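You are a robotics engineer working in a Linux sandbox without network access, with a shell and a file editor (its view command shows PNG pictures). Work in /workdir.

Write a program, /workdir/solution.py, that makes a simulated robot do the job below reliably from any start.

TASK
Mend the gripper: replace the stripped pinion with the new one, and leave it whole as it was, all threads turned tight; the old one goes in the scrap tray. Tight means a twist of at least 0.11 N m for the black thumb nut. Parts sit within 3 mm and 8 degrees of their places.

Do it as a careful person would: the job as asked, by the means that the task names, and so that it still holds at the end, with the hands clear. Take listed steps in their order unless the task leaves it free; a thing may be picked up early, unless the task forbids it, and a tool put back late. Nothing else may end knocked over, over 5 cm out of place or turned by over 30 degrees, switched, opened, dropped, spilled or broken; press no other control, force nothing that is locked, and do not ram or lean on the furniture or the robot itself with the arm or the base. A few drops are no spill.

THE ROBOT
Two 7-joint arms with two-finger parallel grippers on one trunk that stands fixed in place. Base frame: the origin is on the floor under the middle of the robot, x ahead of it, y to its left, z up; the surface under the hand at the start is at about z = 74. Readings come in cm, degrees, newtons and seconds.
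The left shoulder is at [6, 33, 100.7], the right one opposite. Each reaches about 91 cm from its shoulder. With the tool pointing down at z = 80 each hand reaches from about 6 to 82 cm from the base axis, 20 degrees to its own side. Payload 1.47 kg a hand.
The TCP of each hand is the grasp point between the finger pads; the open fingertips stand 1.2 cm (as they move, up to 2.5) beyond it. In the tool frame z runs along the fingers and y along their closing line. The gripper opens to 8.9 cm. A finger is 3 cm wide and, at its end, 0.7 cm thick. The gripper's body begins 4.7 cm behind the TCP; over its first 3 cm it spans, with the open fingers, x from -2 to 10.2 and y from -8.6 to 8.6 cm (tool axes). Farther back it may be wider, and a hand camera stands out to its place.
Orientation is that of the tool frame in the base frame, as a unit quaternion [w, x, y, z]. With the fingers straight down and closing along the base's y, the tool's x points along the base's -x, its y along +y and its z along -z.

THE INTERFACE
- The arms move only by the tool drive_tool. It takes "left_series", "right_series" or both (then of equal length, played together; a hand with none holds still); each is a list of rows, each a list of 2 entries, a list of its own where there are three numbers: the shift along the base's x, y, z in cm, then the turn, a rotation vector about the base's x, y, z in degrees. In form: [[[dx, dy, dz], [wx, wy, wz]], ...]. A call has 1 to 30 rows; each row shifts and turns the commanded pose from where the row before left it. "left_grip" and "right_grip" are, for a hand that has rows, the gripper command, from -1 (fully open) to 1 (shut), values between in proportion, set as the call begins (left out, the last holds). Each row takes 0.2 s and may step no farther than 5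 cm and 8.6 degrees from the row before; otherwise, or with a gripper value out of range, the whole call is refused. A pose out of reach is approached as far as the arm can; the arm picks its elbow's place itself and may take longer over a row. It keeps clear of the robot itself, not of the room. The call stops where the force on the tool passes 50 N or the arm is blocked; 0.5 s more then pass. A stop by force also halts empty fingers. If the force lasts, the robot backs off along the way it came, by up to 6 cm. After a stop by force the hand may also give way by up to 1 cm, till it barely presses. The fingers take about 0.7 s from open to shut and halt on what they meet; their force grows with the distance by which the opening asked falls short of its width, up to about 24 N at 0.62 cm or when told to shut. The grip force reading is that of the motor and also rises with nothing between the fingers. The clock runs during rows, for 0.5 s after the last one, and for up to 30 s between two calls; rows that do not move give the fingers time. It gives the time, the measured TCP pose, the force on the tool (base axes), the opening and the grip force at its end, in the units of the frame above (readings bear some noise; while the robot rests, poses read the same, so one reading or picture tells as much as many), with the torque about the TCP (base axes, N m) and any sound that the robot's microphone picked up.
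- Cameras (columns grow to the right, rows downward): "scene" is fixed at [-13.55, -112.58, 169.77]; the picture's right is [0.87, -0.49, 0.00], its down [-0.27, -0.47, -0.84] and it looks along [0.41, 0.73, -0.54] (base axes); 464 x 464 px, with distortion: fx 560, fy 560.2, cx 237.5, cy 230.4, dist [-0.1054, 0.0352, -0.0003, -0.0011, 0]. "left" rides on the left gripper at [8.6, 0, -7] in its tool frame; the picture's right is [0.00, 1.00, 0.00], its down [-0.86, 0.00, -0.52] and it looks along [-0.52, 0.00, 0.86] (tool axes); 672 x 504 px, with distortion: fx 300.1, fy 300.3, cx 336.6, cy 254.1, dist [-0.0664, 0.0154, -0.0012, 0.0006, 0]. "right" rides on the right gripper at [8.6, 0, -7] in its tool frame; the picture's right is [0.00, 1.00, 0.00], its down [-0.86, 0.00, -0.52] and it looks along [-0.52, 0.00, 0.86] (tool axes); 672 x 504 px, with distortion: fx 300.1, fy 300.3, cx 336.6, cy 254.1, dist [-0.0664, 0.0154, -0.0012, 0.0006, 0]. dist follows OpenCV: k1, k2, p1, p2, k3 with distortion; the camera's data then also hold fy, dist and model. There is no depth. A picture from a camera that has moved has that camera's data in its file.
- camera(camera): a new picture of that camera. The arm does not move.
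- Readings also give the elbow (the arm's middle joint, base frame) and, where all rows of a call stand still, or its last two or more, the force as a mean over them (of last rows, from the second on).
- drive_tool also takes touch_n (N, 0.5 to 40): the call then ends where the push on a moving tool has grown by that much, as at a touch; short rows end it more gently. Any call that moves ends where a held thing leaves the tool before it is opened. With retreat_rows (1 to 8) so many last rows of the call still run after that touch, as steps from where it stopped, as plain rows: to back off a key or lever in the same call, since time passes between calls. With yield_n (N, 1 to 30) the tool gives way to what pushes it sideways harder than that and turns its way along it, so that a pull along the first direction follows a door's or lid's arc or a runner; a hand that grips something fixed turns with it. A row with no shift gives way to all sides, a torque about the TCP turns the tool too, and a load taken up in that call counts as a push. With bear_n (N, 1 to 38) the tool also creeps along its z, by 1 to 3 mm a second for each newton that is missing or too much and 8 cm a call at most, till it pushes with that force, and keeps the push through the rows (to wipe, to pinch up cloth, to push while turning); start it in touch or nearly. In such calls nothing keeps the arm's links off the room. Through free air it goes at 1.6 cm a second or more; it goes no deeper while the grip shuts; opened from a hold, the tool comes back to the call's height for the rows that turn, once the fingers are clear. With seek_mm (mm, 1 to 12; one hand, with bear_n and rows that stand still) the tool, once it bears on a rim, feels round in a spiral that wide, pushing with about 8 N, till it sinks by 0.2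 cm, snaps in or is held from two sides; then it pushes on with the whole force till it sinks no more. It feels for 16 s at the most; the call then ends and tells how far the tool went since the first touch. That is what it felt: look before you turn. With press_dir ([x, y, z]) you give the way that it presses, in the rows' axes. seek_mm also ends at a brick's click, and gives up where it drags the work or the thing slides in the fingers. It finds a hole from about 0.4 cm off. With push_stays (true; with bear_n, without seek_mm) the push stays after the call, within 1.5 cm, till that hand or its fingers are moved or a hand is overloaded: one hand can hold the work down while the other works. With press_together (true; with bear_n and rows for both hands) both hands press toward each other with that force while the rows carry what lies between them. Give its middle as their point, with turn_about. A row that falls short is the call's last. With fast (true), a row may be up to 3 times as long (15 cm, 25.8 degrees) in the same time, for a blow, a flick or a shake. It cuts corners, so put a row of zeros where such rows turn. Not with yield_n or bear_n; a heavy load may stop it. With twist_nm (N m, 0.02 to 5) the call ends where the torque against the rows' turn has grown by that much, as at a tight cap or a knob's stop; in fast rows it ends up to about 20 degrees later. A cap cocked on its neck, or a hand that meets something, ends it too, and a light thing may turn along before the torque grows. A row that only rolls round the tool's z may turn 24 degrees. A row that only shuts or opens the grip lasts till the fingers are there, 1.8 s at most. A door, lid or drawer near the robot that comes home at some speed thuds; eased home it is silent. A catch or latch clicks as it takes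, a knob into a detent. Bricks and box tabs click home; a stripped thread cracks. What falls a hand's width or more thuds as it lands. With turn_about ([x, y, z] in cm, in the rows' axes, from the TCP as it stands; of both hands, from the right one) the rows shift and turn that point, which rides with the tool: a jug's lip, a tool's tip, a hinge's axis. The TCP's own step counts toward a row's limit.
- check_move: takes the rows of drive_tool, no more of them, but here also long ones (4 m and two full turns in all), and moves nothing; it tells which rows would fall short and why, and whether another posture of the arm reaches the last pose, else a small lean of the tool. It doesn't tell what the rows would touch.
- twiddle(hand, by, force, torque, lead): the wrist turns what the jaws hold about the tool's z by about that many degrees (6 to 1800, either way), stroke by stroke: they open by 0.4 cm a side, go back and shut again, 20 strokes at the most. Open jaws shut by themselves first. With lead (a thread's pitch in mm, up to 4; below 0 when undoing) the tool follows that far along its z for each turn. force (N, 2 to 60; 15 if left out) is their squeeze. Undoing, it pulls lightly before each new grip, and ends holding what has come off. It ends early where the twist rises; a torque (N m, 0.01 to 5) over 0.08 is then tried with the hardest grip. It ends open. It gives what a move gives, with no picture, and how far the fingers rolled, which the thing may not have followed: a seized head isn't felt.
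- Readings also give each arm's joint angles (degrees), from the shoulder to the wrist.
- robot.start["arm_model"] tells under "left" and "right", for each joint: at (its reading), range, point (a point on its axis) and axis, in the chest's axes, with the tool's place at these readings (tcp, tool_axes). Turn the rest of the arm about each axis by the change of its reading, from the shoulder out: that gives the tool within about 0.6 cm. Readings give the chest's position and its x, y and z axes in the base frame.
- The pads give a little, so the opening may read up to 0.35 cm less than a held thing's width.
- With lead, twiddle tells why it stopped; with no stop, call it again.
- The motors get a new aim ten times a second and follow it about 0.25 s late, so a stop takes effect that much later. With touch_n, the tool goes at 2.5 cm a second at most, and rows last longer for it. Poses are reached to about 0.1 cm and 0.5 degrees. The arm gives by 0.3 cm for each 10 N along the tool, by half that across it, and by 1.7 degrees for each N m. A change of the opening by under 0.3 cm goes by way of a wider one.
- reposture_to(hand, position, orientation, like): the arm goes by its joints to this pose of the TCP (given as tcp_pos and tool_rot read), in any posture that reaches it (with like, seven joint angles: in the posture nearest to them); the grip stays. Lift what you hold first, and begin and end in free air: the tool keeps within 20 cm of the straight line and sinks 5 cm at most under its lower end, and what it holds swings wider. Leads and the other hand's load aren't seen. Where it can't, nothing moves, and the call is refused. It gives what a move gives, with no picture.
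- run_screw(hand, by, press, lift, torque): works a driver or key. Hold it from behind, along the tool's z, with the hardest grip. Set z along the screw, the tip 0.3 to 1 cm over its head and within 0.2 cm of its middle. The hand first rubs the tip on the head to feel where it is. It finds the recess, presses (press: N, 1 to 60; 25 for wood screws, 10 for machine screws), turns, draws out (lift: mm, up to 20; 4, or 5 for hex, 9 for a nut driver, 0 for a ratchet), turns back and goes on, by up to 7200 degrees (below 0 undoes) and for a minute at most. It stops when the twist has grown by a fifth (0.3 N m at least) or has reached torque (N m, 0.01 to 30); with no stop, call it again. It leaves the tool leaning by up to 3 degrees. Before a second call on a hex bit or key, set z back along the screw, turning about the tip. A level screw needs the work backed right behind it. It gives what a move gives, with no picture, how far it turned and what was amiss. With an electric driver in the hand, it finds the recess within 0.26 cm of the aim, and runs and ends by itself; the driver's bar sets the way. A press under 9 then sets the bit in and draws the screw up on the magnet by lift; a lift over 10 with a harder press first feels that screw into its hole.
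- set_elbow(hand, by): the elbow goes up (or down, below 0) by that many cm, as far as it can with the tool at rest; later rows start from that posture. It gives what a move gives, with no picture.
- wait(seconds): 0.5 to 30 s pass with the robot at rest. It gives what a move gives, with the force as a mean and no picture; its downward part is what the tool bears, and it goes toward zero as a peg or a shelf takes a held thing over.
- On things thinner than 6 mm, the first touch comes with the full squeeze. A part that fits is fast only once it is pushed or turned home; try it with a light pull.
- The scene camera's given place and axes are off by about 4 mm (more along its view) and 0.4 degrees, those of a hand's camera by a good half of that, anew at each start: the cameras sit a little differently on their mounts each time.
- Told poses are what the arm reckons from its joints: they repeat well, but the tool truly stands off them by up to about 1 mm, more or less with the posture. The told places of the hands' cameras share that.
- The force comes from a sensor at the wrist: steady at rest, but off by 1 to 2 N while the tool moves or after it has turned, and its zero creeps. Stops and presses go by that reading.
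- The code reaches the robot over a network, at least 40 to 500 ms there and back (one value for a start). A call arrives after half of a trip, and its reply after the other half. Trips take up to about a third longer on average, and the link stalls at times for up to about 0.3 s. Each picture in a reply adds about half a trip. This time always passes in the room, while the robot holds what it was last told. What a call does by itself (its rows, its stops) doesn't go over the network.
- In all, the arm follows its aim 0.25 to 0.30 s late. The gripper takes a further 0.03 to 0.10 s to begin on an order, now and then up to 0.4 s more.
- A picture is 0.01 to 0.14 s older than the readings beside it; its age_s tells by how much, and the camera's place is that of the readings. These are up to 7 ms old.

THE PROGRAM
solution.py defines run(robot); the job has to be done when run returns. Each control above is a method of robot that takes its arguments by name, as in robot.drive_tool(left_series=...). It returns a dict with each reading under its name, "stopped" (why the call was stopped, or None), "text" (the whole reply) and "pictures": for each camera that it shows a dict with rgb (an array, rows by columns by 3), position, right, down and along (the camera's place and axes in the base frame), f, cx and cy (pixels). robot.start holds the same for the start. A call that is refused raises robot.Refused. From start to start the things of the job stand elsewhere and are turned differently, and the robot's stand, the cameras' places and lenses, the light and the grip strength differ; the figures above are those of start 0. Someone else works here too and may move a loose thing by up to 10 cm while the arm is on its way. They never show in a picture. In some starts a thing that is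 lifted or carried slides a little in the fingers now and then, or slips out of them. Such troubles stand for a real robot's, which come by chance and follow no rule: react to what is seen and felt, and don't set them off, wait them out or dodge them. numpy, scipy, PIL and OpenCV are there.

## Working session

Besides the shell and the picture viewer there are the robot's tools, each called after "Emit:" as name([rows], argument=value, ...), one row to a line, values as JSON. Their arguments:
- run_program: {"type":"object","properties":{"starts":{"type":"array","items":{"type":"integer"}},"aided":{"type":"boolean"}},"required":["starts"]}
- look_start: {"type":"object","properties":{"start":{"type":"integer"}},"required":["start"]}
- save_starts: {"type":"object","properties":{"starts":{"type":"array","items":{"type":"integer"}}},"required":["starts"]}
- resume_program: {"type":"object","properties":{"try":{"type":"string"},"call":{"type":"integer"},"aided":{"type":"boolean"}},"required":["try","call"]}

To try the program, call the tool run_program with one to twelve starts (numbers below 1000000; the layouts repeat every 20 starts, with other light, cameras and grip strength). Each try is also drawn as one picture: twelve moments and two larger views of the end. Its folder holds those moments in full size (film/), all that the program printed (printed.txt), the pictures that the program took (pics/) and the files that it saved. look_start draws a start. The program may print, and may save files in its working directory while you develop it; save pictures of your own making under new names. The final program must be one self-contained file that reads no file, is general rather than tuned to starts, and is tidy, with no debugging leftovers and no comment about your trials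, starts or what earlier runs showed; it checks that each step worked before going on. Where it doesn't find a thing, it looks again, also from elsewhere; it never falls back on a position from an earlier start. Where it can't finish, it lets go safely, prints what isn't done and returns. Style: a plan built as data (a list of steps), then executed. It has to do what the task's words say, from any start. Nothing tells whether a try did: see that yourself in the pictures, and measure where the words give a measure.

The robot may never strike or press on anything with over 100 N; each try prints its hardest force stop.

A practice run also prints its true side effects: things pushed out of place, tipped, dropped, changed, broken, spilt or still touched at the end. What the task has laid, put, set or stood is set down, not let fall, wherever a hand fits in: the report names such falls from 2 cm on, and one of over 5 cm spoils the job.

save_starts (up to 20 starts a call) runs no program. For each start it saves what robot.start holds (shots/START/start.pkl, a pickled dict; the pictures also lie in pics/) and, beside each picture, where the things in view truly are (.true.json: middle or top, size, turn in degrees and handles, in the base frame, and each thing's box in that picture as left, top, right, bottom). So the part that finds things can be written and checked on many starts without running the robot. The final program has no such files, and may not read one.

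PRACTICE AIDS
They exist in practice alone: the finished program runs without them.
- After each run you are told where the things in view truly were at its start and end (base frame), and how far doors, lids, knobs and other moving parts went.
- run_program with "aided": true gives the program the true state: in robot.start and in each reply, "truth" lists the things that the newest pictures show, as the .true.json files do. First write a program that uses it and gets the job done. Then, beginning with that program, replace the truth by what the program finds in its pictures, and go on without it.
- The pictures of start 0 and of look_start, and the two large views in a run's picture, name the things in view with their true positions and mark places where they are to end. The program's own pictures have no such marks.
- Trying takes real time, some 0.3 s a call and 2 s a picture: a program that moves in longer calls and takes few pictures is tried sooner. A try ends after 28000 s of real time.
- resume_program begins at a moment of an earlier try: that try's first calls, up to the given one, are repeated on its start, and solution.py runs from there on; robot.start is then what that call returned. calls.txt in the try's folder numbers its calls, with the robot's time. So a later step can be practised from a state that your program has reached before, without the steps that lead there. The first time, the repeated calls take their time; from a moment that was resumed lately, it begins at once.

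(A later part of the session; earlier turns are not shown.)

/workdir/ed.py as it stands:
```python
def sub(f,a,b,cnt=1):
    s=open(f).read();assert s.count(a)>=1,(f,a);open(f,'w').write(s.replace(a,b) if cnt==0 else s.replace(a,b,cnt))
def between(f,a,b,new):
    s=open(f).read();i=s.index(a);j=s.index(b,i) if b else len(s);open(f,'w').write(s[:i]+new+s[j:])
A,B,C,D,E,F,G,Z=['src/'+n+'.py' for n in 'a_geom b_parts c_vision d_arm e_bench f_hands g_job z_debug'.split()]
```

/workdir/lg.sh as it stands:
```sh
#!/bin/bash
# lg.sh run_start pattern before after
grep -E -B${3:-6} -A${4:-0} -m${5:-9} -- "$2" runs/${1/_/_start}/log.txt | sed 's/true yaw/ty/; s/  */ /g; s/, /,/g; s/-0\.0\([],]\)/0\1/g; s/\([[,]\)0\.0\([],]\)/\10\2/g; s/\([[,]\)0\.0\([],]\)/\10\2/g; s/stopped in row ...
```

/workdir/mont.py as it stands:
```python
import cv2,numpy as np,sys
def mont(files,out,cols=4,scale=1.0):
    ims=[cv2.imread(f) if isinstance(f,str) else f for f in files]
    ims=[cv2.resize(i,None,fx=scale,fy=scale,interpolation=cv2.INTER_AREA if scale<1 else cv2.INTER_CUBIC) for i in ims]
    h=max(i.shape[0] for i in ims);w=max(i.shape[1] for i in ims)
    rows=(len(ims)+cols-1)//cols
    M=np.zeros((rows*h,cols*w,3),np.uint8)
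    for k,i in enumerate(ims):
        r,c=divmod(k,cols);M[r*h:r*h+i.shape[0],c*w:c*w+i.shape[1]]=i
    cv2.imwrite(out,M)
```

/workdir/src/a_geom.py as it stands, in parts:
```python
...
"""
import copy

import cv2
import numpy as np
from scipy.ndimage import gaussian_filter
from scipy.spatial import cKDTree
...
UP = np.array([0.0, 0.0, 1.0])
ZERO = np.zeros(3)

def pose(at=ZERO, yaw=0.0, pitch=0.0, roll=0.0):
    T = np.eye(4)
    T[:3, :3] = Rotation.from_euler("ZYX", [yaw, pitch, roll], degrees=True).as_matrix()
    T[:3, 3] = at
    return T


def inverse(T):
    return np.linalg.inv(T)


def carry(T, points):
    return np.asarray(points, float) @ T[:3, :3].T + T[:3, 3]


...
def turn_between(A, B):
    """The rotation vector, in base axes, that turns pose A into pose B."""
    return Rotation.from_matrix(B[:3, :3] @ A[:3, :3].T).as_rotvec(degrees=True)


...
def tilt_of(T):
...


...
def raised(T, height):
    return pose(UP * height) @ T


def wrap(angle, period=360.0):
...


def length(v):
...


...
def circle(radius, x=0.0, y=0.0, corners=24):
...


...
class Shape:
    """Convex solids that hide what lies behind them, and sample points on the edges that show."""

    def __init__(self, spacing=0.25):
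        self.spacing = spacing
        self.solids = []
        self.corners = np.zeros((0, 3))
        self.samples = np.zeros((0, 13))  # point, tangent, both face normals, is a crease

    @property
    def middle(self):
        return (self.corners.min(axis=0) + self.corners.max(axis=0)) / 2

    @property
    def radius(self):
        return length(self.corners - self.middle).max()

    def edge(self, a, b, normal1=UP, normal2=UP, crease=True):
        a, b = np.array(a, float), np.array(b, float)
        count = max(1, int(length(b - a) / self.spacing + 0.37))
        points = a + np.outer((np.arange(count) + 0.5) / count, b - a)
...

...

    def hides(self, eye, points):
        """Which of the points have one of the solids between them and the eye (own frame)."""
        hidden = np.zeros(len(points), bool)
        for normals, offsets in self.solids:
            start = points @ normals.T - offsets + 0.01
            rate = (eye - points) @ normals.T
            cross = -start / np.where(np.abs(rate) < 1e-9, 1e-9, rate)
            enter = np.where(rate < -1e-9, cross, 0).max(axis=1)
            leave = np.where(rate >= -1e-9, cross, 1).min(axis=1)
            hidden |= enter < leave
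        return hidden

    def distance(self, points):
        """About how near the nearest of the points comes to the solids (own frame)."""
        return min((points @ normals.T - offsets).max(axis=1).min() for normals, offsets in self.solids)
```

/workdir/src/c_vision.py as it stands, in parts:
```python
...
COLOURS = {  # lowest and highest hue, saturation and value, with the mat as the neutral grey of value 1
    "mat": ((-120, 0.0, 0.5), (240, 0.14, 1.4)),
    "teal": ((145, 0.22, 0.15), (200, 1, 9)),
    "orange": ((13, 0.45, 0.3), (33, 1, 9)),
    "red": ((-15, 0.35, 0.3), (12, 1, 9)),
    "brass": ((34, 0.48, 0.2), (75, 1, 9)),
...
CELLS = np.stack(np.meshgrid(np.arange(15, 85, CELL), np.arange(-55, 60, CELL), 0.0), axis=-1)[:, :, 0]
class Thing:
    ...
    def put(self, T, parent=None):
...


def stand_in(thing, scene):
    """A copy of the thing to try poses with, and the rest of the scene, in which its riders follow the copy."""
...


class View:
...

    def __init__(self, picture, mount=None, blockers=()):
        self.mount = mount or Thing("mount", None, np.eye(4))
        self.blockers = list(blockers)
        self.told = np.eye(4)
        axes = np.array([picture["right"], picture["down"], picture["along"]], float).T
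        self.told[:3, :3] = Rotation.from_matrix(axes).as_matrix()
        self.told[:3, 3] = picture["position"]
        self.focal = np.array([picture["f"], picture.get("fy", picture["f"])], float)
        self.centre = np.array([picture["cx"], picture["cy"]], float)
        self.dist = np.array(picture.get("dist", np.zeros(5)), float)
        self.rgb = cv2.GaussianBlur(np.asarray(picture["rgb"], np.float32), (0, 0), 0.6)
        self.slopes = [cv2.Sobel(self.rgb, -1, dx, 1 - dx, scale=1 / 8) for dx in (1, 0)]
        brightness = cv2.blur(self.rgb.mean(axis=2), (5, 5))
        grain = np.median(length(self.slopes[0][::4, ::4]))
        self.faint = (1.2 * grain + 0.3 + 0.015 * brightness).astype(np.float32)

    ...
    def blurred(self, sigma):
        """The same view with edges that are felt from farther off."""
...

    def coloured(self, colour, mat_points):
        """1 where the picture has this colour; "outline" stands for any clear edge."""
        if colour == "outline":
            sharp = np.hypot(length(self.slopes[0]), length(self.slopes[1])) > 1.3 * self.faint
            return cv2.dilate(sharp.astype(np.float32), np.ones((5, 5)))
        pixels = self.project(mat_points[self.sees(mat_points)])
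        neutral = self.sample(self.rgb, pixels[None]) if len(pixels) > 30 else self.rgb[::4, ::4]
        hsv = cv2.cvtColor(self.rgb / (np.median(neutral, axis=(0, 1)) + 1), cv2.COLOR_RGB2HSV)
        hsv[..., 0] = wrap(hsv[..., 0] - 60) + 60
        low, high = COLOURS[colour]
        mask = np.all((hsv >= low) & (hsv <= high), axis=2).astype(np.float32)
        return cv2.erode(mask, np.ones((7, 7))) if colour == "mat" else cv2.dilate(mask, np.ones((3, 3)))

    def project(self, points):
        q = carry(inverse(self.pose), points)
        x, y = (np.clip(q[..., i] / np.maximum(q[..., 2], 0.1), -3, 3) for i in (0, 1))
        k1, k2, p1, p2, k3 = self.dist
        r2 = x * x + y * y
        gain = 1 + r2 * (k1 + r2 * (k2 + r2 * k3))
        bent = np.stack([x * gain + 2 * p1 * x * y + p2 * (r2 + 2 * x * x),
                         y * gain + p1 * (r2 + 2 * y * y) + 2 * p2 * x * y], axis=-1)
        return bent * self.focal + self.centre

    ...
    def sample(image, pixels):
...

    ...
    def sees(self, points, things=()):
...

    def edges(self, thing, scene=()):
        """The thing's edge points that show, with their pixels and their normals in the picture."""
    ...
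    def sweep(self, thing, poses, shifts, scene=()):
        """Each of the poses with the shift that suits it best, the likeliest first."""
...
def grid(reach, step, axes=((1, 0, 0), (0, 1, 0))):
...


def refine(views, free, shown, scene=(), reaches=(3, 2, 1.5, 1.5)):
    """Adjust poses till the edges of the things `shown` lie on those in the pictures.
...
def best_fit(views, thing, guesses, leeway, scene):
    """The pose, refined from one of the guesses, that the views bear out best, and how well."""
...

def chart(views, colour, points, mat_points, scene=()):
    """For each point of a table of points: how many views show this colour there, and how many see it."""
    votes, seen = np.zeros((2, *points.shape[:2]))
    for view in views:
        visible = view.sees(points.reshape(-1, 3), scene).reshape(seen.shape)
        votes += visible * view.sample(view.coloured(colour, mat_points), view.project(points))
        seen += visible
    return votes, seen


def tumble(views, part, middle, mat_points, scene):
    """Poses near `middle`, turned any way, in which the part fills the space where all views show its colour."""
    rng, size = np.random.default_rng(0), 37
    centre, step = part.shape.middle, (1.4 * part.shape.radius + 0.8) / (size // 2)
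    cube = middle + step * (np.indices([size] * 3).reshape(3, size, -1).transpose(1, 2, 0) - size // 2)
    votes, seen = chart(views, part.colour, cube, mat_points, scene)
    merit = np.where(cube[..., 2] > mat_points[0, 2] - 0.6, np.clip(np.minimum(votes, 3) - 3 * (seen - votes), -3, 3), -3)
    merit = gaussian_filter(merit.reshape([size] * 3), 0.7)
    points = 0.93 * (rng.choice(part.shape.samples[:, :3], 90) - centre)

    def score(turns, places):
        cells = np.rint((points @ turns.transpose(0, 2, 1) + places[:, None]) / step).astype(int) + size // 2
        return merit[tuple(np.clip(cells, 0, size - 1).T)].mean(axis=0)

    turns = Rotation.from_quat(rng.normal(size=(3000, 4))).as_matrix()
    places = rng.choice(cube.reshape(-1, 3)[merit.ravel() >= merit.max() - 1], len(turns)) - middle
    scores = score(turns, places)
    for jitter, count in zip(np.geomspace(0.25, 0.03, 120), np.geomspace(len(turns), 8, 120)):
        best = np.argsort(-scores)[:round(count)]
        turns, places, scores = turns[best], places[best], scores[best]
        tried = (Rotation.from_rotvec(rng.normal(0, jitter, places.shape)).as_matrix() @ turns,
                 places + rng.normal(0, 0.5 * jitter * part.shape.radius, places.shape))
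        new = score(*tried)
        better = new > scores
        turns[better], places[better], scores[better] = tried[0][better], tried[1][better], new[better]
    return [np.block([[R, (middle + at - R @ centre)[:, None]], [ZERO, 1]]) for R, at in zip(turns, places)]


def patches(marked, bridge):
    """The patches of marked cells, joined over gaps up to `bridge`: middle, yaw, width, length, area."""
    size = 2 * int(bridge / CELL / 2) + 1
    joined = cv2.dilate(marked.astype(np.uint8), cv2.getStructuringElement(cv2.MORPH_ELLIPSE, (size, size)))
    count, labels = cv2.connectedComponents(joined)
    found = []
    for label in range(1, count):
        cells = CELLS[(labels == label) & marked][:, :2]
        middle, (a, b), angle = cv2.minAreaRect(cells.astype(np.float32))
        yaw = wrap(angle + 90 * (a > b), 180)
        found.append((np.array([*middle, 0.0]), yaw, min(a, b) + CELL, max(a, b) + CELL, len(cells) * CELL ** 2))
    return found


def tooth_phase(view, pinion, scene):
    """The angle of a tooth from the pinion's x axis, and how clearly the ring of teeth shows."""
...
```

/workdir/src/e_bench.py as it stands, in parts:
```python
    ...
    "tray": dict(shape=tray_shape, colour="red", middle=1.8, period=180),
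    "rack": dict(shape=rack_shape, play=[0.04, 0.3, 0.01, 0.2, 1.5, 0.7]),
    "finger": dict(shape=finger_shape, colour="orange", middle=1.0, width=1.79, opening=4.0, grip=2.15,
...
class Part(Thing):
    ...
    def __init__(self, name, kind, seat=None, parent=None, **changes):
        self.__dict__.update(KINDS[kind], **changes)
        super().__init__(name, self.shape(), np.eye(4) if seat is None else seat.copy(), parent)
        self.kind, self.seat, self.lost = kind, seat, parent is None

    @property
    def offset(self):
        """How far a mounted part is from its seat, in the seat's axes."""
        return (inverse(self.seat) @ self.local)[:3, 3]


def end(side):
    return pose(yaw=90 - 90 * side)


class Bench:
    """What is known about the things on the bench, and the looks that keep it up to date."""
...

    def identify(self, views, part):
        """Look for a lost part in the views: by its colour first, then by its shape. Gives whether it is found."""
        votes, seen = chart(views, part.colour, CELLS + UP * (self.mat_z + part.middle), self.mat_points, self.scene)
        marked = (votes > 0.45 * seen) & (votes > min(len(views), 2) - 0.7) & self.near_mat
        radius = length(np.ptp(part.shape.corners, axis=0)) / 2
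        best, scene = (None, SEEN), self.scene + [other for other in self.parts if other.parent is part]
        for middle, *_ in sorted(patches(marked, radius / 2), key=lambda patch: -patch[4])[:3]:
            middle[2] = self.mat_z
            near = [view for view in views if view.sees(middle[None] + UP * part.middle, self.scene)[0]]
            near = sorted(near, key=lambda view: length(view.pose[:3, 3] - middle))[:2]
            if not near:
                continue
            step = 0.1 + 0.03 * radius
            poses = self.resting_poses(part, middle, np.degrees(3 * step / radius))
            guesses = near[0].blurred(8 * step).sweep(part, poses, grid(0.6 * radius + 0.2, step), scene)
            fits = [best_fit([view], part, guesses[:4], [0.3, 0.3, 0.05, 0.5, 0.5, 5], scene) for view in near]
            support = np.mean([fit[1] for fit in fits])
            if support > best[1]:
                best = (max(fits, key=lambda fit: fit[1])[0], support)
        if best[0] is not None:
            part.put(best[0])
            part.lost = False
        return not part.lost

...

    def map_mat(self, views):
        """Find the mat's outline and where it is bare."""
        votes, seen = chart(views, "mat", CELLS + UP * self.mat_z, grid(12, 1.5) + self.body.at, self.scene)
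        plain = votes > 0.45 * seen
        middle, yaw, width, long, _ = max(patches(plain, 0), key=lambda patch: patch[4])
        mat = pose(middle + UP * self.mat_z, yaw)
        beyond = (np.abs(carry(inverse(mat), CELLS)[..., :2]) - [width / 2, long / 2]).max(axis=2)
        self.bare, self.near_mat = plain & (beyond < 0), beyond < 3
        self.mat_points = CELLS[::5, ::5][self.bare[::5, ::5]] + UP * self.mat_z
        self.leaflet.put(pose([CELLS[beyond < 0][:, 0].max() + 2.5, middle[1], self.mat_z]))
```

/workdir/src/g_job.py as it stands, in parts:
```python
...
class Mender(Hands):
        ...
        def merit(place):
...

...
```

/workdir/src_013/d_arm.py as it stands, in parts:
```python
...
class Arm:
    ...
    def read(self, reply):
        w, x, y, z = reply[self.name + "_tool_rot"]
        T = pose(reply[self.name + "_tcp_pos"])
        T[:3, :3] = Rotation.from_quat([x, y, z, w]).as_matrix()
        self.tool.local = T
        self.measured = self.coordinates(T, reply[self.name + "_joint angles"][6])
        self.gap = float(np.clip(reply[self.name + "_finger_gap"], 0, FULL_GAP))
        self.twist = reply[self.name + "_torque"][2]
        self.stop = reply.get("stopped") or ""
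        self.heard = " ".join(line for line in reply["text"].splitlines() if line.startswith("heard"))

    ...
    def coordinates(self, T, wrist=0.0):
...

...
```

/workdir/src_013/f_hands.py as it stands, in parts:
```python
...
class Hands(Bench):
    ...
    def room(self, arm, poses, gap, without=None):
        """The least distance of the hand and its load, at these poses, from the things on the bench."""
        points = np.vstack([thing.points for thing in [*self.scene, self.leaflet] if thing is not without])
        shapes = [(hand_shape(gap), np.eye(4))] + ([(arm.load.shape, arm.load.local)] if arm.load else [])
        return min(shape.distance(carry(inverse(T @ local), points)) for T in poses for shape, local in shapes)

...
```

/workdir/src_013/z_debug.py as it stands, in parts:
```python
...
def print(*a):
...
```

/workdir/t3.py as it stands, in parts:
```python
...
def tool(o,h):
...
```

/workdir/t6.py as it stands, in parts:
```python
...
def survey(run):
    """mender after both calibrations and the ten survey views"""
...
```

View /workdir/o.png

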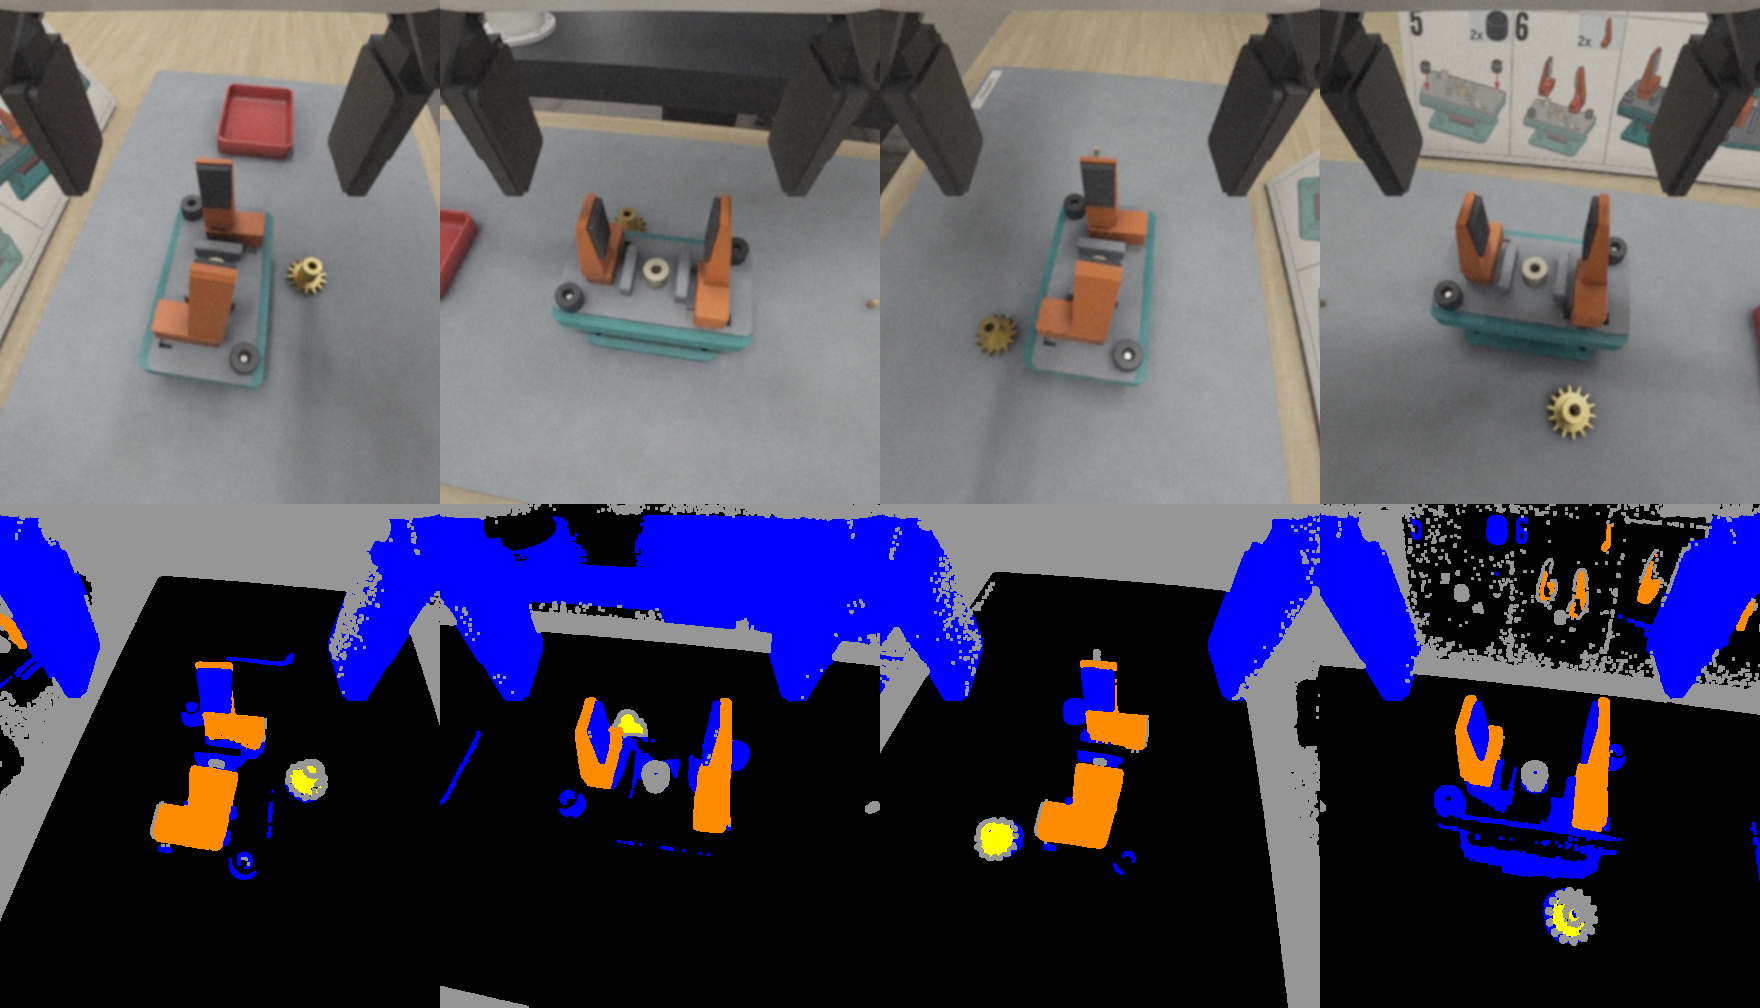

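```bash
cd /workdir && python3 - <<'E'
from ed import *
between(C,'def chart(','def patches','''def chart(views, weights, points, mat_points, scene=()):
    """For a table of points: the weights of the colours that the views show there, added up, and how many see it."""
    votes, seen = np.zeros((2, *points.shape[:2]))
    for view in views:
        visible = view.sees(points.reshape(-1, 3), scene).reshape(seen.shape)
        marks = sum(weight * view.coloured(colour, mat_points) for colour, weight in weights.items())
        votes += visible * view.sample(marks, view.project(points))
        seen += visible
    return votes, seen


class Hull:
    """The space round `middle` where the views show a part's colour rather than the background."""

    SIZE = 37

    def __init__(self, views, part, middle, mat_points, scene):
        self.middle, self.shape, self.rng = middle, part.shape, np.random.default_rng(0)
        self.step = (1.4 * part.shape.radius + 0.8) / (self.SIZE // 2)
        cells = np.indices([self.SIZE] * 3).reshape(3, self.SIZE, -1).transpose(1, 2, 0)
        self.cube = self.step * (cells - self.SIZE // 2)
        weights = {part.colour: 1, "mat": -3, "teal": -2, "red": -1}
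        votes, _ = chart(views, weights, middle + self.cube, mat_points, scene)
        votes[(middle + self.cube)[..., 2] < mat_points[0, 2] - 0.5] = -3
        self.merit = gaussian_filter(np.maximum(votes, -3).reshape([self.SIZE] * 3), 0.5) / len(views)
        points = self.rng.uniform(part.shape.corners.min(axis=0), part.shape.corners.max(axis=0), (2000, 3))
        self.skin = points[np.abs(part.shape.distances(points) + 0.12) < 0.1][:120] - part.shape.middle

    def scores(self, turns, places):
        cells = np.rint((self.skin @ turns.transpose(0, 2, 1) + places[:, None]) / self.step).astype(int)
        return self.merit[tuple(np.clip(cells + self.SIZE // 2, 0, self.SIZE - 1).T)].mean(axis=0)

    def score(self, T):
        return self.scores(T[None, :3, :3], carry(T, [self.shape.middle]) - self.middle)[0]

    def poses(self):
        """The poses, turned any way, in which the part fills that space best."""
        turns = Rotation.from_quat(self.rng.normal(size=(2000, 4))).as_matrix()
        places = self.rng.choice(self.cube.reshape(-1, 3)[self.merit.ravel() > self.merit.max() - 0.3], len(turns))
        scores = self.scores(turns, places)
        for jitter, count in zip(np.geomspace(0.3, 0.03, 130), np.geomspace(len(turns), 6, 130)):
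            best = np.argsort(-scores)[:round(count)]
            turns, places, scores = turns[best], places[best], scores[best]
            tried = (Rotation.from_rotvec(self.rng.normal(0, jitter, places.shape)).as_matrix() @ turns,
                     places + self.rng.normal(0, 0.5 * jitter * self.shape.radius, places.shape))
            new = self.scores(*tried)
            better = new > scores
            turns[better], places[better], scores[better] = tried[0][better], tried[1][better], new[better]
        origins = self.middle + places - turns @ self.shape.middle
        return [np.block([[turn, origin[:, None]], [ZERO, 1]]) for turn, origin in zip(turns, origins)]


''')
between(A,'    def distance(','\n\n\n' if False else None,'''    def distances(self, points):
        """About how far each point lies outside the solids (own frame)."""
        return np.min([(points @ normals.T - offsets).max(axis=1) for normals, offsets in self.solids], axis=0)


''')
sub(F,'shape.distance(carry(inverse(T @ local), points))','shape.distances(carry(inverse(T @ local), points)).min()')
sub(E,'chart(views, part.colour,','chart(views, {part.colour: 1},')
sub(E,'chart(views, "mat",','chart(views, {"mat": 1},')
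sub(G,'chart(views, colour,','chart(views, {colour: 1},')
E
tail -c 300 src/a_geom.py
cat > t7.py <<'E'
from t6 import *
from dev import chart,Hull,best_fit
for run in sys.argv[1:]:
    m,V=survey(run)
    for p in (m.fingers[1],m.nuts[1],m.new_pinion):
        T0=p.pose.copy();sc=[o for o in m.scene if o is not p]
        mid=carry(T0,p.shape.middle)+np.random.normal(0,.3,3);t=time.time()
        W=[v for v in V[5:9] if v.sees(carry(T0,[p.shape.middle]),sc)[0]]
        H=Hull(V[5:9],p,mid,m.mat_points,sc);G=H.poses();t1=time.time()-t
        print(run,p.name,len(W),round(t1,1),'true score',round(H.score(T0),2))
        for g in G[:4]:
            T,s=best_fit(W,p,[g],[.3,.3,.3,8,8,8],sc)
            f=lambda T:(round(float(length(carry(T,p.shape.middle)-carry(T0,p.shape.middle))),2),round(length(turn_between(T0,T)) if p.period else tilt_of(T)),round(float(H.score(T)),2))
            print('  |',*f(g),'>',*f(T),round(s,2),end='')
        print(' ',round(time.time()-t,1))
E
python3 t7.py 013_start7 013_start10 013_start2 013_start0 013_start9 013_start11
```

```text
s, 1).min(axis=1)
            hidden |= enter < leave
        return hidden

    def distances(self, points):
        """About how far each point lies outside the solids (own frame)."""
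        return np.min([(points @ normals.T - offsets).max(axis=1) for normals, offsets in self.solids], axis=0)


013_start7 left finger 4 2.7 true score 0.75
  | 0.2 3 0.77 > 0.13 3 0.76 0.58  | 0.21 7 0.77 > 0.13 3 0.76 0.58  | 0.17 13 0.76 > 0.01 0 0.75 0.81  | 0.27 6 0.76 > 0.13 3 0.76 0.58  3.2
013_start7 left nut 0 2.1 true score 0.49
  | 0.18 98 0.69 > 0.0 0 0.49 0.0  | 0.14 102 0.69 > 0.0 0 0.49 0.0  | 0.2 102 0.69 > 0.0 0 0.49 0.0  | 0.22 102 0.69 > 0.0 0 0.49 0.0  2.1
013_start7 new pinion 4 2.7 true score 0.77
  | 0.31 14 0.81 > 0.55 17 0.7 0.38  | 0.33 14 0.81 > 0.26 19 0.73 0.39  | 0.31 22 0.81 > 0.26 28 0.7 0.42  | 0.21 13 0.8 > 0.19 17 0.74 0.43  3.0
013_start10 left finger 4 2.5 true score 0.69
  | 0.18 4 0.73 > 0.01 0 0.69 0.74  | 0.23 8 0.72 > 0.09 5 0.71 0.44  | 0.22 6 0.72 > 0.13 4 0.72 0.47  | 0.17 7 0.72 > 0.11 5 0.72 0.45  2.9
013_start10 left nut 0 2.0 true score 0.48
  | 0.17 101 0.72 > 0.0 0 0.48 0.0  | 0.21 108 0.71 > 0.0 0 0.48 0.0  | 0.21 113 0.71 > 0.0 0 0.48 0.0  | 0.19 104 0.71 > 0.0 0 0.48 0.0  2.0
013_start10 new pinion 4 2.5 true score 0.63
  | 0.52 114 0.71 > 0.6 116 0.69 0.35  | 0.46 109 0.71 > 0.64 113 0.68 0.33  | 0.61 112 0.7 > 0.67 111 0.67 0.33  | 0.58 115 0.7 > 0.66 119 0.68 0.35  2.7
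013_start2 left finger 4 2.5 true score 0.68
  | 0.43 6 0.74 > 0.0 0 0.69 0.78  | 0.52 10 0.73 > 0.39 4 0.73 0.45  | 0.12 6 0.73 > 0.01 0 0.69 0.78  | 0.24 5 0.73 > 0.12 3 0.72 0.53  2.9
013_start2 left nut 0 2.1 true score 0.66
  | 0.27 98 0.78 > 0.0 0 0.66 0.0  | 0.2 112 0.78 > 0.0 0 0.66 0.0  | 0.2 109 0.78 > 0.0 0 0.66 0.0  | 0.26 112 0.78 > 0.0 0 0.66 0.0  2.1
013_start2 new pinion 4 2.5 true score 0.82
  | 0.16 9 0.85 > 0.2 17 0.78 0.41  | 0.59 113 0.85 > 0.57 119 0.82 0.42  | 0.19 8 0.85 > 0.24 17 0.75 0.42  | 0.6 118 0.85 > 0.53 121 0.83 0.43  2.8
013_start0 left finger 4 2.5 true score 0.73
  | 0.27 5 0.77 > 0.01 0 0.73 0.8  | 0.31 5 0.76 > 0.01 0 0.73 0.8  | 0.15 4 0.76 > 0.14 3 0.75 0.58  | 0.07 6 0.76 > 0.12 4 0.75 0.56  3.0
013_start0 left nut 0 2.3 true score 0.46
  | 0.11 99 0.67 > 0.0 0 0.46 0.0  | 0.11 97 0.66 > 0.0 0 0.46 0.0  | 0.11 102 0.66 > 0.0 0 0.46 0.0  | 0.1 96 0.66 > 0.0 0 0.46 0.0  2.3
013_start0 new pinion 2 1.7 true score 0.41
  | 0.11 44 0.51 > 0.16 40 0.49 0.49  | 0.16 29 0.51 > 0.31 37 0.43 0.5  | 0.05 41 0.51 > 0.13 40 0.49 0.51  | 0.24 30 0.51 > 0.13 31 0.48 0.45  1.9
013_start9 left finger 4 2.5 true score 0.7
  | 0.11 4 0.74 > 0.13 3 0.73 0.54  | 0.2 10 0.74 > 0.12 4 0.74 0.51  | 0.18 6 0.73 > 0.17 4 0.73 0.42  | 0.14 7 0.73 > 0.13 4 0.73 0.53  3.0
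013_start9 left nut 0 2.2 true score 0.45
  | 0.17 99 0.66 > 0.0 0 0.45 0.0  | 0.18 93 0.66 > 0.0 0 0.45 0.0  | 0.16 96 0.66 > 0.0 0 0.45 0.0  | 0.14 91 0.66 > 0.0 0 0.45 0.0  2.2
013_start9 new pinion 4 2.5 true score 0.88
  | 0.16 10 0.91 > 0.16 17 0.86 0.36  | 0.2 6 0.91 > 0.05 1 0.85 0.72  | 0.32 16 0.91 > 0.34 24 0.83 0.32  | 0.2 15 0.91 > 0.24 17 0.83 0.39  2.8
013_start11 left finger 4 2.6 true score 0.69
  | 0.24 3 0.74 > 0.11 4 0.7 0.52  | 0.18 5 0.73 > 0.11 4 0.7 0.52  | 0.19 4 0.73 > 0.01 0 0.68 0.77  | 0.19 3 0.73 > 0.11 4 0.7 0.52  3.1
013_start11 left nut 0 2.1 true score 0.62
  | 0.17 97 0.72 > 0.0 0 0.62 0.0  | 0.13 113 0.72 > 0.0 0 0.62 0.0  | 0.17 111 0.72 > 0.0 0 0.62 0.0  | 0.18 98 0.72 > 0.0 0 0.62 0.0  2.1
013_start11 new pinion 4 2.4 true score -0.15
  | 0.43 63 0.57 > 0.55 68 0.46 0.52  | 0.41 61 0.57 > 0.58 54 0.5 0.27  | 0.41 53 0.57 > 0.53 62 0.39 0.4  | 0.45 66 0.57 > 0.55 69 0.46 0.54  2.6
numpy/_core/fromnumeric.py:3860: RuntimeWarning: Mean of empty slice.
  return _methods._mean(a, axis=axis, dtype=dtype,
numpy/_core/_methods.py:144: RuntimeWarning: invalid value encountered in scalar divide
  ret = ret.dtype.type(ret / rcount)
```

```bash
cd /workdir && python3 - <<'E'
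from ed import *
between(A,'    def hides(','    def distances','''    def hides(self, eye, points):
        """Which of the points have one of the solids between them and the eye (own frame)."""
        hidden = np.zeros(len(points), bool)
        near = length(np.cross(eye - points, eye - self.middle)) < self.radius * length(eye - points)
        points = points[near]
        for normals, offsets in self.solids if len(points) else ():
            start = points @ normals.T - offsets + 0.01
            rate = (eye - points) @ normals.T
            cross = -start / np.where(np.abs(rate) < 1e-9, 1e-9, rate)
            enter = np.where(rate < -1e-9, cross, 0).max(axis=1)
            leave = np.where(rate >= -1e-9, cross, 1).min(axis=1)
            hidden[near] |= enter < leave
        return hidden

''')
sub(A,'''    @property
    def middle''','''    @cached_property
    def middle''')
sub(A,'''    @property
    def radius(self):
        return length(self.corners - self.middle).max()
''','''    @cached_property
    def radius(self):
        return length(self.corners - self.middle).max()

    @cached_property
    def skin(self):
        """Points spread evenly just under the surface."""
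        points = np.random.default_rng(0).uniform(self.corners.min(axis=0), self.corners.max(axis=0), (8000, 3))
        return points[np.abs(self.distances(points) + 0.1) < 0.1][:int(80 + 12 * self.radius ** 2)]
''')
sub(A,'import copy\n','import copy\nfrom functools import cached_property\nfrom itertools import product\n')
sub(A,'import gaussian_filter','import gaussian_filter, maximum_filter')
between(C,'    def coloured(','    def project','''    def coloured(self, colour, mat_points):
        """1 where the picture has this colour; "outline" stands for any clear edge."""
        if colour in self.masks:
            return self.masks[colour]
        if colour == "outline":
            sharp = np.hypot(length(self.slopes[0]), length(self.slopes[1])) > 1.3 * self.faint
            mask = cv2.dilate(sharp.astype(np.float32), np.ones((5, 5)))
        else:
            pixels = self.project(mat_points[self.sees(mat_points)])
            neutral = self.sample(self.rgb, pixels[None]) if len(pixels) > 30 else self.rgb[::4, ::4]
            hsv = cv2.cvtColor(self.rgb / (np.median(neutral, axis=(0, 1)) + 1), cv2.COLOR_RGB2HSV)
            hsv[..., 0] = wrap(hsv[..., 0] - 60) + 60
            low, high = COLOURS[colour]
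            mask = np.all((hsv >= low) & (hsv <= high), axis=2).astype(np.float32)
            mask = cv2.erode(mask, np.ones((7, 7))) if colour == "mat" else cv2.dilate(mask, np.ones((3, 3)))
        return self.masks.setdefault(colour, mask)

''')
sub(C,'        self.blockers = list(blockers)\n','        self.blockers, self.masks = [], {}\n')
sub(C,'def __init__(self, picture, mount=None, blockers=()):','def __init__(self, picture, mount=None):')
between(C,'class Hull','def patches','''class Hull:
    """The space above the mat, round a point, in which the views show a part's colour and not the background."""

    STEP, SIZE = 0.25, np.array([96, 96, 52])

    def __init__(self, views, part, at, mat_points, scene):
        self.shape = part.shape
        self.origin = at - self.STEP * np.r_[self.SIZE[:2] / 2, 2]
        cube = self.origin + self.STEP * np.indices(self.SIZE).reshape(3, self.SIZE[0], -1).transpose(1, 2, 0)
        votes = chart(views, part.weights, cube, mat_points, scene)[0].reshape(self.SIZE)
        votes[..., 0] = -3
        self.merit = gaussian_filter(np.maximum(votes, -3), 0.4)

    def peaks(self):
        """The likeliest places of the part's middle."""
        mass = gaussian_filter(np.maximum(self.merit, 0) ** 2, 0.5 / self.STEP)
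        cells = np.argwhere((mass == maximum_filter(mass, int(2 * self.shape.radius / self.STEP))) & (mass > 2))
        return self.origin + self.STEP * cells[np.argsort(-mass[tuple(cells.T)])[:3]]

    def scores(self, turns, places):
        points = (self.shape.skin[:120] - self.shape.middle) @ turns.transpose(0, 2, 1) + places[:, None]
        cells = np.clip(np.rint((points - self.origin) / self.STEP).astype(int), 0, self.SIZE - 1)
        return self.merit[tuple(cells.T)].mean(axis=0)

    def poses(self, middle):
        """The poses near `middle`, turned any way, in which the part fills that space best."""
        rng = np.random.default_rng(0)
        turns = Rotation.from_quat(rng.normal(size=(1500, 4))).as_matrix()
        places = middle + rng.normal(0, 0.2 * self.shape.radius, (len(turns), 3))
        scores = self.scores(turns, places)
        for jitter, count in zip(np.geomspace(0.3, 0.03, 130), np.geomspace(len(turns), 6, 130)):
            best = np.argsort(-scores)[:round(count)]
            turns, places, scores = turns[best], places[best], scores[best]
            tried = (Rotation.from_rotvec(rng.normal(0, jitter, places.shape)).as_matrix() @ turns,
                     places + rng.normal(0, 0.5 * jitter * self.shape.radius, places.shape))
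            new = self.scores(*tried)
            better = new > scores
            turns[better], places[better], scores[better] = tried[0][better], tried[1][better], new[better]
        return [framed(turn, at - turn @ self.shape.middle) for turn, at in zip(turns, places)]


''')
sub(A,'''def pose(at=ZERO, yaw=0.0, pitch=0.0, roll=0.0):
    T = np.eye(4)
    T[:3, :3] = Rotation.from_euler("ZYX", [yaw, pitch, roll], degrees=True).as_matrix()
    T[:3, 3] = at
    return T
''','''def framed(axes, at):
    T = np.eye(4)
    T[:3, :3], T[:3, 3] = axes, at
    return T


def pose(at=ZERO, yaw=0.0, pitch=0.0, roll=0.0):
    return framed(Rotation.from_euler("ZYX", [yaw, pitch, roll], degrees=True).as_matrix(), at)
''')
sub(A,'''    T = np.eye(4)
    T[:3, :3] = Rotation.from_rotvec(step[3:], degrees=True).as_matrix()
    T[:3, 3] = step[:3]
    return T
''','''    return framed(Rotation.from_rotvec(step[3:], degrees=True).as_matrix(), step[:3])
''')
sub(D,'''        T = pose(reply[self.name + "_tcp_pos"])
        T[:3, :3] = Rotation.from_quat([x, y, z, w]).as_matrix()
        self.tool.local = T
        self.measured = self.coordinates(T, reply[self.name + "_joint angles"][6])
''','''        self.tool.local = framed(Rotation.from_quat([x, y, z, w]).as_matrix(), reply[self.name + "_tcp_pos"])
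        self.wrist = reply[self.name + "_joint angles"][6]
        self.measured = self.coordinates(self.tool.pose, self.wrist)
''')
sub(C,'''        self.told = np.eye(4)
        axes = np.array([picture["right"], picture["down"], picture["along"]], float).T
        self.told[:3, :3] = Rotation.from_matrix(axes).as_matrix()
        self.told[:3, 3] = picture["position"]
''','''        axes = np.array([picture["right"], picture["down"], picture["along"]], float).T
        self.told = framed(Rotation.from_matrix(axes).as_matrix(), picture["position"])
''')
sub(E,'''        self.kind, self.seat, self.lost = kind, seat, parent is None
''','''        self.kind, self.seat, self.lost = kind, seat, parent is None
        self.weights = {"mat": -3, "teal": -2, "red": -1, self.colour: 1}
''')
sub(E,'"rack": dict(shape=rack_shape,','"rack": dict(shape=rack_shape, colour="black",')
between(E,'    def identify(','    def map_mat','''    def identify(self, views, part, near=None):
        """Look for a lost part: standing anywhere on the mat, and in any pose round the point `near`."""
        scene = self.scene + [other for other in self.parts if other.parent is part]
        rests = part.rests if near is not None else part.rests[:1]
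        fits = [self.weigh(views, part, T, [0.3, 0.3, 0.05, 0.5, 0.5, 5], scene)
                for T in self.resting_guesses(views, part, rests, scene)]
        merit, T = max(fits, key=lambda fit: fit[0], default=(0, None))
        if near is not None and part.seat is not None and merit < 0.75:
            for guess in self.fallen_guesses(views, part, near, scene):
                fit = self.weigh(views, part, guess, [0.3, 0.3, 0.3, 8, 8, 8], scene)
                merit, T = (fit[0] - 0.04, fit[1]) if fit[0] - 0.04 > merit else (merit, T)
        if merit > SEEN:
            part.put(T)
            part.lost = False
        return not part.lost

    def weigh(self, views, part, guess, leeway, scene):
        """How well a guess, once refined, agrees with the views' edges and colours, and the refined pose."""
        trial, scene = stand_in(part, scene)
        trial.put(guess)
        views = [view for view in views if view.sees(trial.points, scene).mean() > 0.4]
        if not views:
            return 0.0, guess
        refine(views, {trial: leeway}, [trial], scene, reaches=(5, 4, 3, 3, 2, 1.5))
        support = np.mean([best_fit([view], trial, [trial.pose], [0.03] * 3 + [0] * 3, scene)[1] for view in views])
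        votes, seen = chart(views, part.weights, carry(trial.pose, part.shape.skin)[None], self.mat_points, scene)
        share = 0.75 if part.colour == "outline" else votes.sum() / (seen.sum() + 1)
        return support - 0.4 * max(0.75 - share, 0) * (part.seat is not None), trial.pose

    def resting_guesses(self, views, part, rests, scene):
        """Poses of rest on the mat that suit the largest patches of the part's colour."""
        level_cells = CELLS + UP * (self.mat_z + part.middle)
        votes, seen = chart(views, {part.colour: 1}, level_cells, self.mat_points, self.scene)
        marked = (votes > 0.45 * seen) & (votes > min(len(views), 2) - 0.7) & self.near_mat
        radius = part.shape.radius
        step = 0.1 + 0.03 * radius
        for middle, *_ in sorted(patches(marked, radius / 2), key=lambda patch: -patch[4])[:3]:
            middle[2] = self.mat_z + part.middle
            poses = [raised(T, self.mat_z - carry(T, part.shape.corners)[:, 2].min())
                     for T in part.turned(middle, rests, np.degrees(3 * step / radius))]
            near = [view for view in views if view.sees(middle[None], self.scene)[0]]
            for view in sorted(near, key=lambda view: length(view.pose[:3, 3] - middle))[:2]:
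                yield from view.blurred(8 * step).sweep(part, poses, grid(0.6 * radius + 0.2, step), scene)[:3]

    def fallen_guesses(self, views, part, near, scene):
        """Poses over the part's seat, and poses of any tilt where its colour shows round the point."""
        for rise, tilt, way in product((0, 0.5, 1.0), (0, 7), range(0, 360, 90)):
            if (tilt and rise) or not way:
                yield self.body.pose @ part.seat @ pose(UP * rise, way, tilt) @ pose(yaw=-way)
        if part.colour == "outline":
            return
        hull = Hull(views, part, np.r_[near[:2], self.mat_z], self.mat_points, scene)
        for peak in hull.peaks():
            poses = hull.poses(peak)
            if part.period:
                yield from poses
                continue
            poses = part.turned(carry(poses[0], part.shape.middle), [(tilt, 0) for tilt in range(0, 181, 18)], 18)
            for view in views:
                yield from view.blurred(1.2).sweep(part, poses, grid(0.7, 0.12), scene)[:2]

''')
sub(E,'''        return (inverse(self.seat) @ self.local)[:3, 3]
''','''        return (inverse(self.seat) @ self.local)[:3, 3]

    def turned(self, middle, tilts, yaw_step):
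        """The part's poses about a middle, for each pitch and roll at all the yaws that look different."""
        return [pose(middle, yaw, pitch, roll) @ pose(-self.shape.middle) for pitch, roll in tilts
                for period in [self.period or (360 if pitch % 180 else 1)]
                for yaw in np.arange(-period / 2, period / 2, yaw_step)]
''')
E
cat > t7.py <<'E'
from t6 import *
import dev
L=[];_w=dev.Bench.weigh
def w(s,*a):
    r=_w(s,*a);L.append(r);return r
dev.Bench.weigh=w
for run in sys.argv[1:]:
    m,V=survey(run)
    for p in (m.fingers[1],m.nuts[1],m.new_pinion,m.tray,m.body):
        T0=p.pose.copy();par=p.parent;p.lost=True;t=time.time();L.clear()
        seat=p.seat
        if par: p.seat=pose([30,0,0])
        ok=m.identify(V[5:9],p,m.body.at);p.seat=seat
        f=lambda T:(round(float(length(carry(T,p.shape.middle)-carry(T0,p.shape.middle))),2),round(length(turn_between(T0,T)) if p.period else tilt_of(T)))
        R=sorted([(round(float(s),2),*f(T)) for s,T in L],reverse=True)
        print(run,p.name,ok,f(p.pose),'best',R[:1],'wrong',[r for r in R if r[1]>.4 or 20<r[2]<(160 if p.kind=='nut' else 999)][:3],len(R),round(time.time()-t,1))
        p.put(T0,par);p.lost=False
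E
python3 t7.py 013_start7 013_start10 013_start2 > a.txt & python3 t7.py 013_start0 013_start9 013_start11 >b.txt; wait; cat a.txt b.txt
```

```text
013_start7 left finger True (0.0, 0) best [(0.81, 0.0, 0)] wrong [(0.34, 4.31, 124), (0.33, 4.69, 167), (0.27, 3.48, 131)] 36 42.8
013_start7 left nut True (0.02, 0) best [(0.8, 0.05, 179)] wrong [(0.46, 0.07, 129), (0.45, 0.09, 89), (0.43, 0.14, 120)] 50 33.5
013_start7 new pinion True (0.03, 0) best [(0.81, 0.03, 0)] wrong [(0.31, 0.42, 115), (0.29, 0.55, 115), (0.28, 0.39, 115)] 6 2.7
013_start7 scrap tray True (0.05, 2) best [(0.87, 0.07, 2)] wrong [(0.34, 0.52, 11)] 6 1.9
013_start7 gripper body True (0.03, 0) best [(0.97, 0.03, 0)] wrong [(0.74, 2.03, 0), (0.31, 0.43, 5), (0.23, 1.3, 84)] 12 4.6
013_start10 left finger True (0.01, 0) best [(0.75, 0.01, 0)] wrong [(0.35, 4.26, 121), (0.25, 1.85, 87), (0.24, 1.79, 92)] 24 21.9
013_start10 left nut True (0.05, 1) best [(0.71, 0.05, 1)] wrong [(0.54, 0.05, 158), (0.42, 0.16, 145), (0.41, 0.15, 35)] 44 33.6
013_start10 new pinion True (0.22, 177) best [(0.8, 0.22, 177)] wrong [(0.8, 0.22, 177), (0.77, 0.27, 168), (0.77, 0.27, 168)] 26 27.5
013_start10 scrap tray True (0.16, 0) best [(0.86, 0.16, 0)] wrong [(0.32, 0.64, 8)] 6 1.9
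013_start10 gripper body True (0.02, 0) best [(0.87, 0.02, 0)] wrong [(0.24, 2.07, 6), (0.2, 19.35, 70), (0.19, 1.42, 94)] 18 7.8
013_start2 left finger True (0.01, 0) best [(0.8, 0.01, 0)] wrong [(0.33, 3.39, 126), (0.3, 4.02, 97), (0.26, 3.51, 130)] 24 24.7
013_start2 left nut True (0.03, 178) best [(0.82, 0.03, 178)] wrong [(0.59, 0.18, 150), (0.59, 0.18, 150), (0.48, 0.15, 118)] 50 27.4
013_start2 new pinion True (0.07, 0) best [(0.77, 0.07, 0)] wrong [(0.42, 0.48, 115), (0.37, 0.46, 115), (0.28, 0.48, 115)] 6 1.7
013_start2 scrap tray True (0.15, 0) best [(0.88, 0.15, 0)] wrong [(0.28, 1.4, 11)] 6 1.5
013_start2 gripper body True (0.01, 0) best [(0.96, 0.01, 0)] wrong [(0.53, 0.55, 0), (0.26, 1.86, 91)] 12 4.0
013_start0 left finger True (0.01, 0) best [(0.8, 0.01, 0)] wrong [(0.29, 1.9, 172), (0.28, 3.5, 130), (0.27, 4.14, 104)] 24 18.5
013_start0 left nut True (0.05, 2) best [(0.77, 0.05, 2)] wrong [(0.43, 0.16, 146), (0.43, 0.15, 146), (0.38, 0.1, 126)] 52 35.5
013_start0 new pinion True (0.07, 0) best [(0.82, 0.07, 0)] wrong [(0.52, 0.71, 115), (0.34, 0.9, 115), (0.09, 0.76, 115)] 6 2.6
013_start0 scrap tray True (0.21, 0) best [(0.9, 0.21, 0)] wrong [(0.29, 1.1, 15)] 6 2.7
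013_start0 gripper body True (0.01, 0) best [(0.97, 0.01, 0)] wrong [(0.24, 1.49, 86)] 12 4.8
013_start9 left finger True (0.0, 0) best [(0.76, 0.0, 0)] wrong [(0.4, 4.37, 113), (0.23, 3.55, 98), (0.18, 1.74, 77)] 24 17.7
013_start9 left nut True (0.03, 178) best [(0.77, 0.03, 178)] wrong [(0.54, 3.3, 107), (0.48, 3.34, 75), (0.47, 0.17, 146)] 52 34.2
013_start9 new pinion True (0.04, 0) best [(0.73, 0.04, 0)] wrong [(0.72, 0.08, 176), (0.71, 0.17, 172), (0.69, 0.13, 174)] 26 21.8
013_start9 scrap tray True (0.15, 0) best [(0.88, 0.15, 0)] wrong [] 6 1.8
013_start9 gripper body True (0.02, 0) best [(0.91, 0.02, 0)] wrong [(0.68, 2.03, 0), (0.26, 1.18, 87), (0.24, 0.42, 8)] 12 4.8
013_start11 left finger True (0.01, 0) best [(0.78, 0.01, 0)] wrong [(0.42, 2.12, 179), (0.34, 31.35, 16), (0.31, 30.59, 12)] 24 21.7
013_start11 left nut True (0.02, 179) best [(0.77, 0.02, 179)] wrong [(0.52, 0.16, 146), (0.43, 0.15, 159), (0.41, 0.22, 124)] 50 39.3
013_start11 new pinion True (0.64, 0) best [(0.78, 0.64, 0)] wrong [(0.78, 0.64, 0), (0.78, 0.64, 0), (0.24, 0.71, 115)] 6 2.6
013_start11 scrap tray True (0.08, 1) best [(0.92, 0.08, 1)] wrong [] 6 3.3
013_start11 gripper body True (0.02, 0) best [(0.96, 0.02, 0)] wrong [(0.22, 2.09, 6), (0.2, 1.39, 91), (0.0, 6.35, 1)] 12 5.6
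```

```bash
cd /workdir && cat > t9.py <<'E'
from t6 import *
import dev
for run in sys.argv[1:]:
    m,V=survey(run);p=m.new_pinion;p.lost=True;m.identify(V[5:9],p);T0=p.pose.copy();p.lost=True;o=[]
    for T in (T0,T0@pose(UP*2.39,0,180)):
        s,T=m.weigh(V[5:9],p,T,[.3,.3,.05,.5,.5,5],m.scene);p.put(T)
        votes, seen = chart(V[5:9], p.weights, carry(T, p.shape.skin)[None], m.mat_points, m.scene)
        v2, s2 = chart(V[5:9], {'brass':1,'beige':.7,'mat':-3}, carry(T, np.c_[circle(1.45),np.full(24,.35)])[None], m.mat_points, m.scene)
        o.append((round(s,2),round(votes.sum()/seen.sum(),2),round(v2.sum()/s2.sum(),2),[len(v.edges(p,m.scene)[0]) for v in V[5:9]],[round(float(tooth_phase(v,p,m.scene)[1]),2) for v in V[5:9]]))
    print(run,*o[0],'|',*o[1])
E
python3 t9.py 013_start7 013_start10 013_start2 013_start0 013_start9 013_start11 013_start13 012_start6
```

```text
013_start7 0.81 0.91 1.16 [65, 48, 65, 66] [0.68, 0.6, 0.43, 0.66] | 0.73 0.49 -0.41 [16, 16, 27, 16] [0.46, 0.21, 0.05, 0.27]
013_start10 0.66 0.74 0.93 [65, 60, 66, 64] [0.59, 0.37, 0.56, 0.75] | 0.79 0.45 -0.27 [23, 17, 16, 16] [0.18, 0.11, 0.54, 0.27]
013_start2 0.77 0.91 1.09 [66, 58, 66, 66] [0.52, 0.56, 0.45, 0.6] | 0.78 0.47 -0.41 [16, 23, 28, 16] [0.04, 0.2, 0.16, 0.3]
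013_start0 0.82 0.89 1.17 [0, 56, 5, 51] [0.0, 0.53, 0.36, 0.29] | 0.48 0.45 -0.56 [0, 27, 10, 32] [0.0, 0.21, 0.41, 0.37]
013_start9 0.73 0.91 1.13 [65, 66, 66, 66] [0.66, 0.45, 0.41, 0.5] | 0.7 0.37 -0.64 [16, 30, 30, 16] [0.03, 0.07, 0.19, 0.5]
013_start11 0.77 0.54 0.95 [65, 40, 65, 65] [0.63, 0.77, 0.63, 0.27] | 0.68 0.24 -0.39 [21, 16, 20, 23] [0.18, 0.74, 0.02, 0.16]
013_start13 0.8 0.64 0.96 [66, 66, 65, 65] [0.41, 0.73, 0.72, 0.55] | 0.62 0.35 -0.22 [29, 16, 16, 29] [0.12, 0.39, 0.49, 0.24]
012_start6 0.81 0.62 0.97 [66, 65, 66, 66] [0.6, 0.73, 0.65, 0.27] | 0.68 0.37 -0.26 [24, 16, 16, 26] [0.34, 0.16, 0.51, 0.21]
```

```bash
cd /workdir && cat runs/014_start0/printed.txt | cut -c1-260 | head -20; grep -n "check_move" -B3 -A6 runs/014_start0/solution.py | head -40; for s in 0 9; do ./lg.sh 013_$s "fell short" 3 0 1; done
```

```text
658-            B=pose([38,10*s,100],yaw*s)@DOWN
659-            try:
660-                a.move(B);T=pose([38,10*s,100],yaw*s,pitch)@DOWN
661:                o=robot.check_move(**{a.name+'_series':[[[0,0,0],turn_between(B,T).tolist()],[[0,0,-22],[0,0,0]]]});P('  CHECK',[(k,str(v)[:200]) for k,v in o.items() if not k.startswith(('left','right','chest','clock','pic')) and v][:3])
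662-                a.move(T,raised(T,-12));rep(a,(yaw,pitch));a.move(T)
663-            except Trouble as e: rep(a,(yaw,pitch,str(e)))
 sight gripper body True [47.99 8.06 74.81 -0.38 0.05 0.12] err [-0.01 -0.05 0.03] ty -90.0 tilt 0 sup [0.94]
 sight right nut True [-0.01 -0. -0.05 -0. -0.08 0.05] err [-0.03 -0.07 -0.06] ty -90.0 tilt 0 sup [0.83]
#90 193.2 r n7 d[0.01,-0.03,-0.02,-0.1,0,-42.6] -> [50.24,3.1,85.18] [66.5,-0.1,0.1] F [0.2,-0.1,-0.4] Tz -0.01 g 2.99 0.0 j7 174.8 right hand out of reach,approached as far as the arm can: 
PRINT While trying to undo the right nut: the right arm fell short of its goal
 sight gripper body True [42.69 13.16 74.76 0.2 -0.01 0.09] err [-0.11 0.05 -0.02] ty -90.0 tilt 0 sup [0.96]
 sight right nut True [ 0. -0. -0.04 -0. -0.05 0.06] err [-0.1 0.06 -0.1 ] ty -90.0 tilt 0 sup [0.9]
#89 181.1 r n6 d[-0.03,0.01,-0.04,0.02,0.06,-35.41] -> [45.04,8.12,85.09] [79.8,-0.3,0.2] F [0.2,-0.2,-0.1] Tz -0.01 g 2.99 0.1 j7 175.2 right hand out of reach,approached as far as the arm 
PRINT While trying to undo the right nut: the right arm fell short of its goal
```

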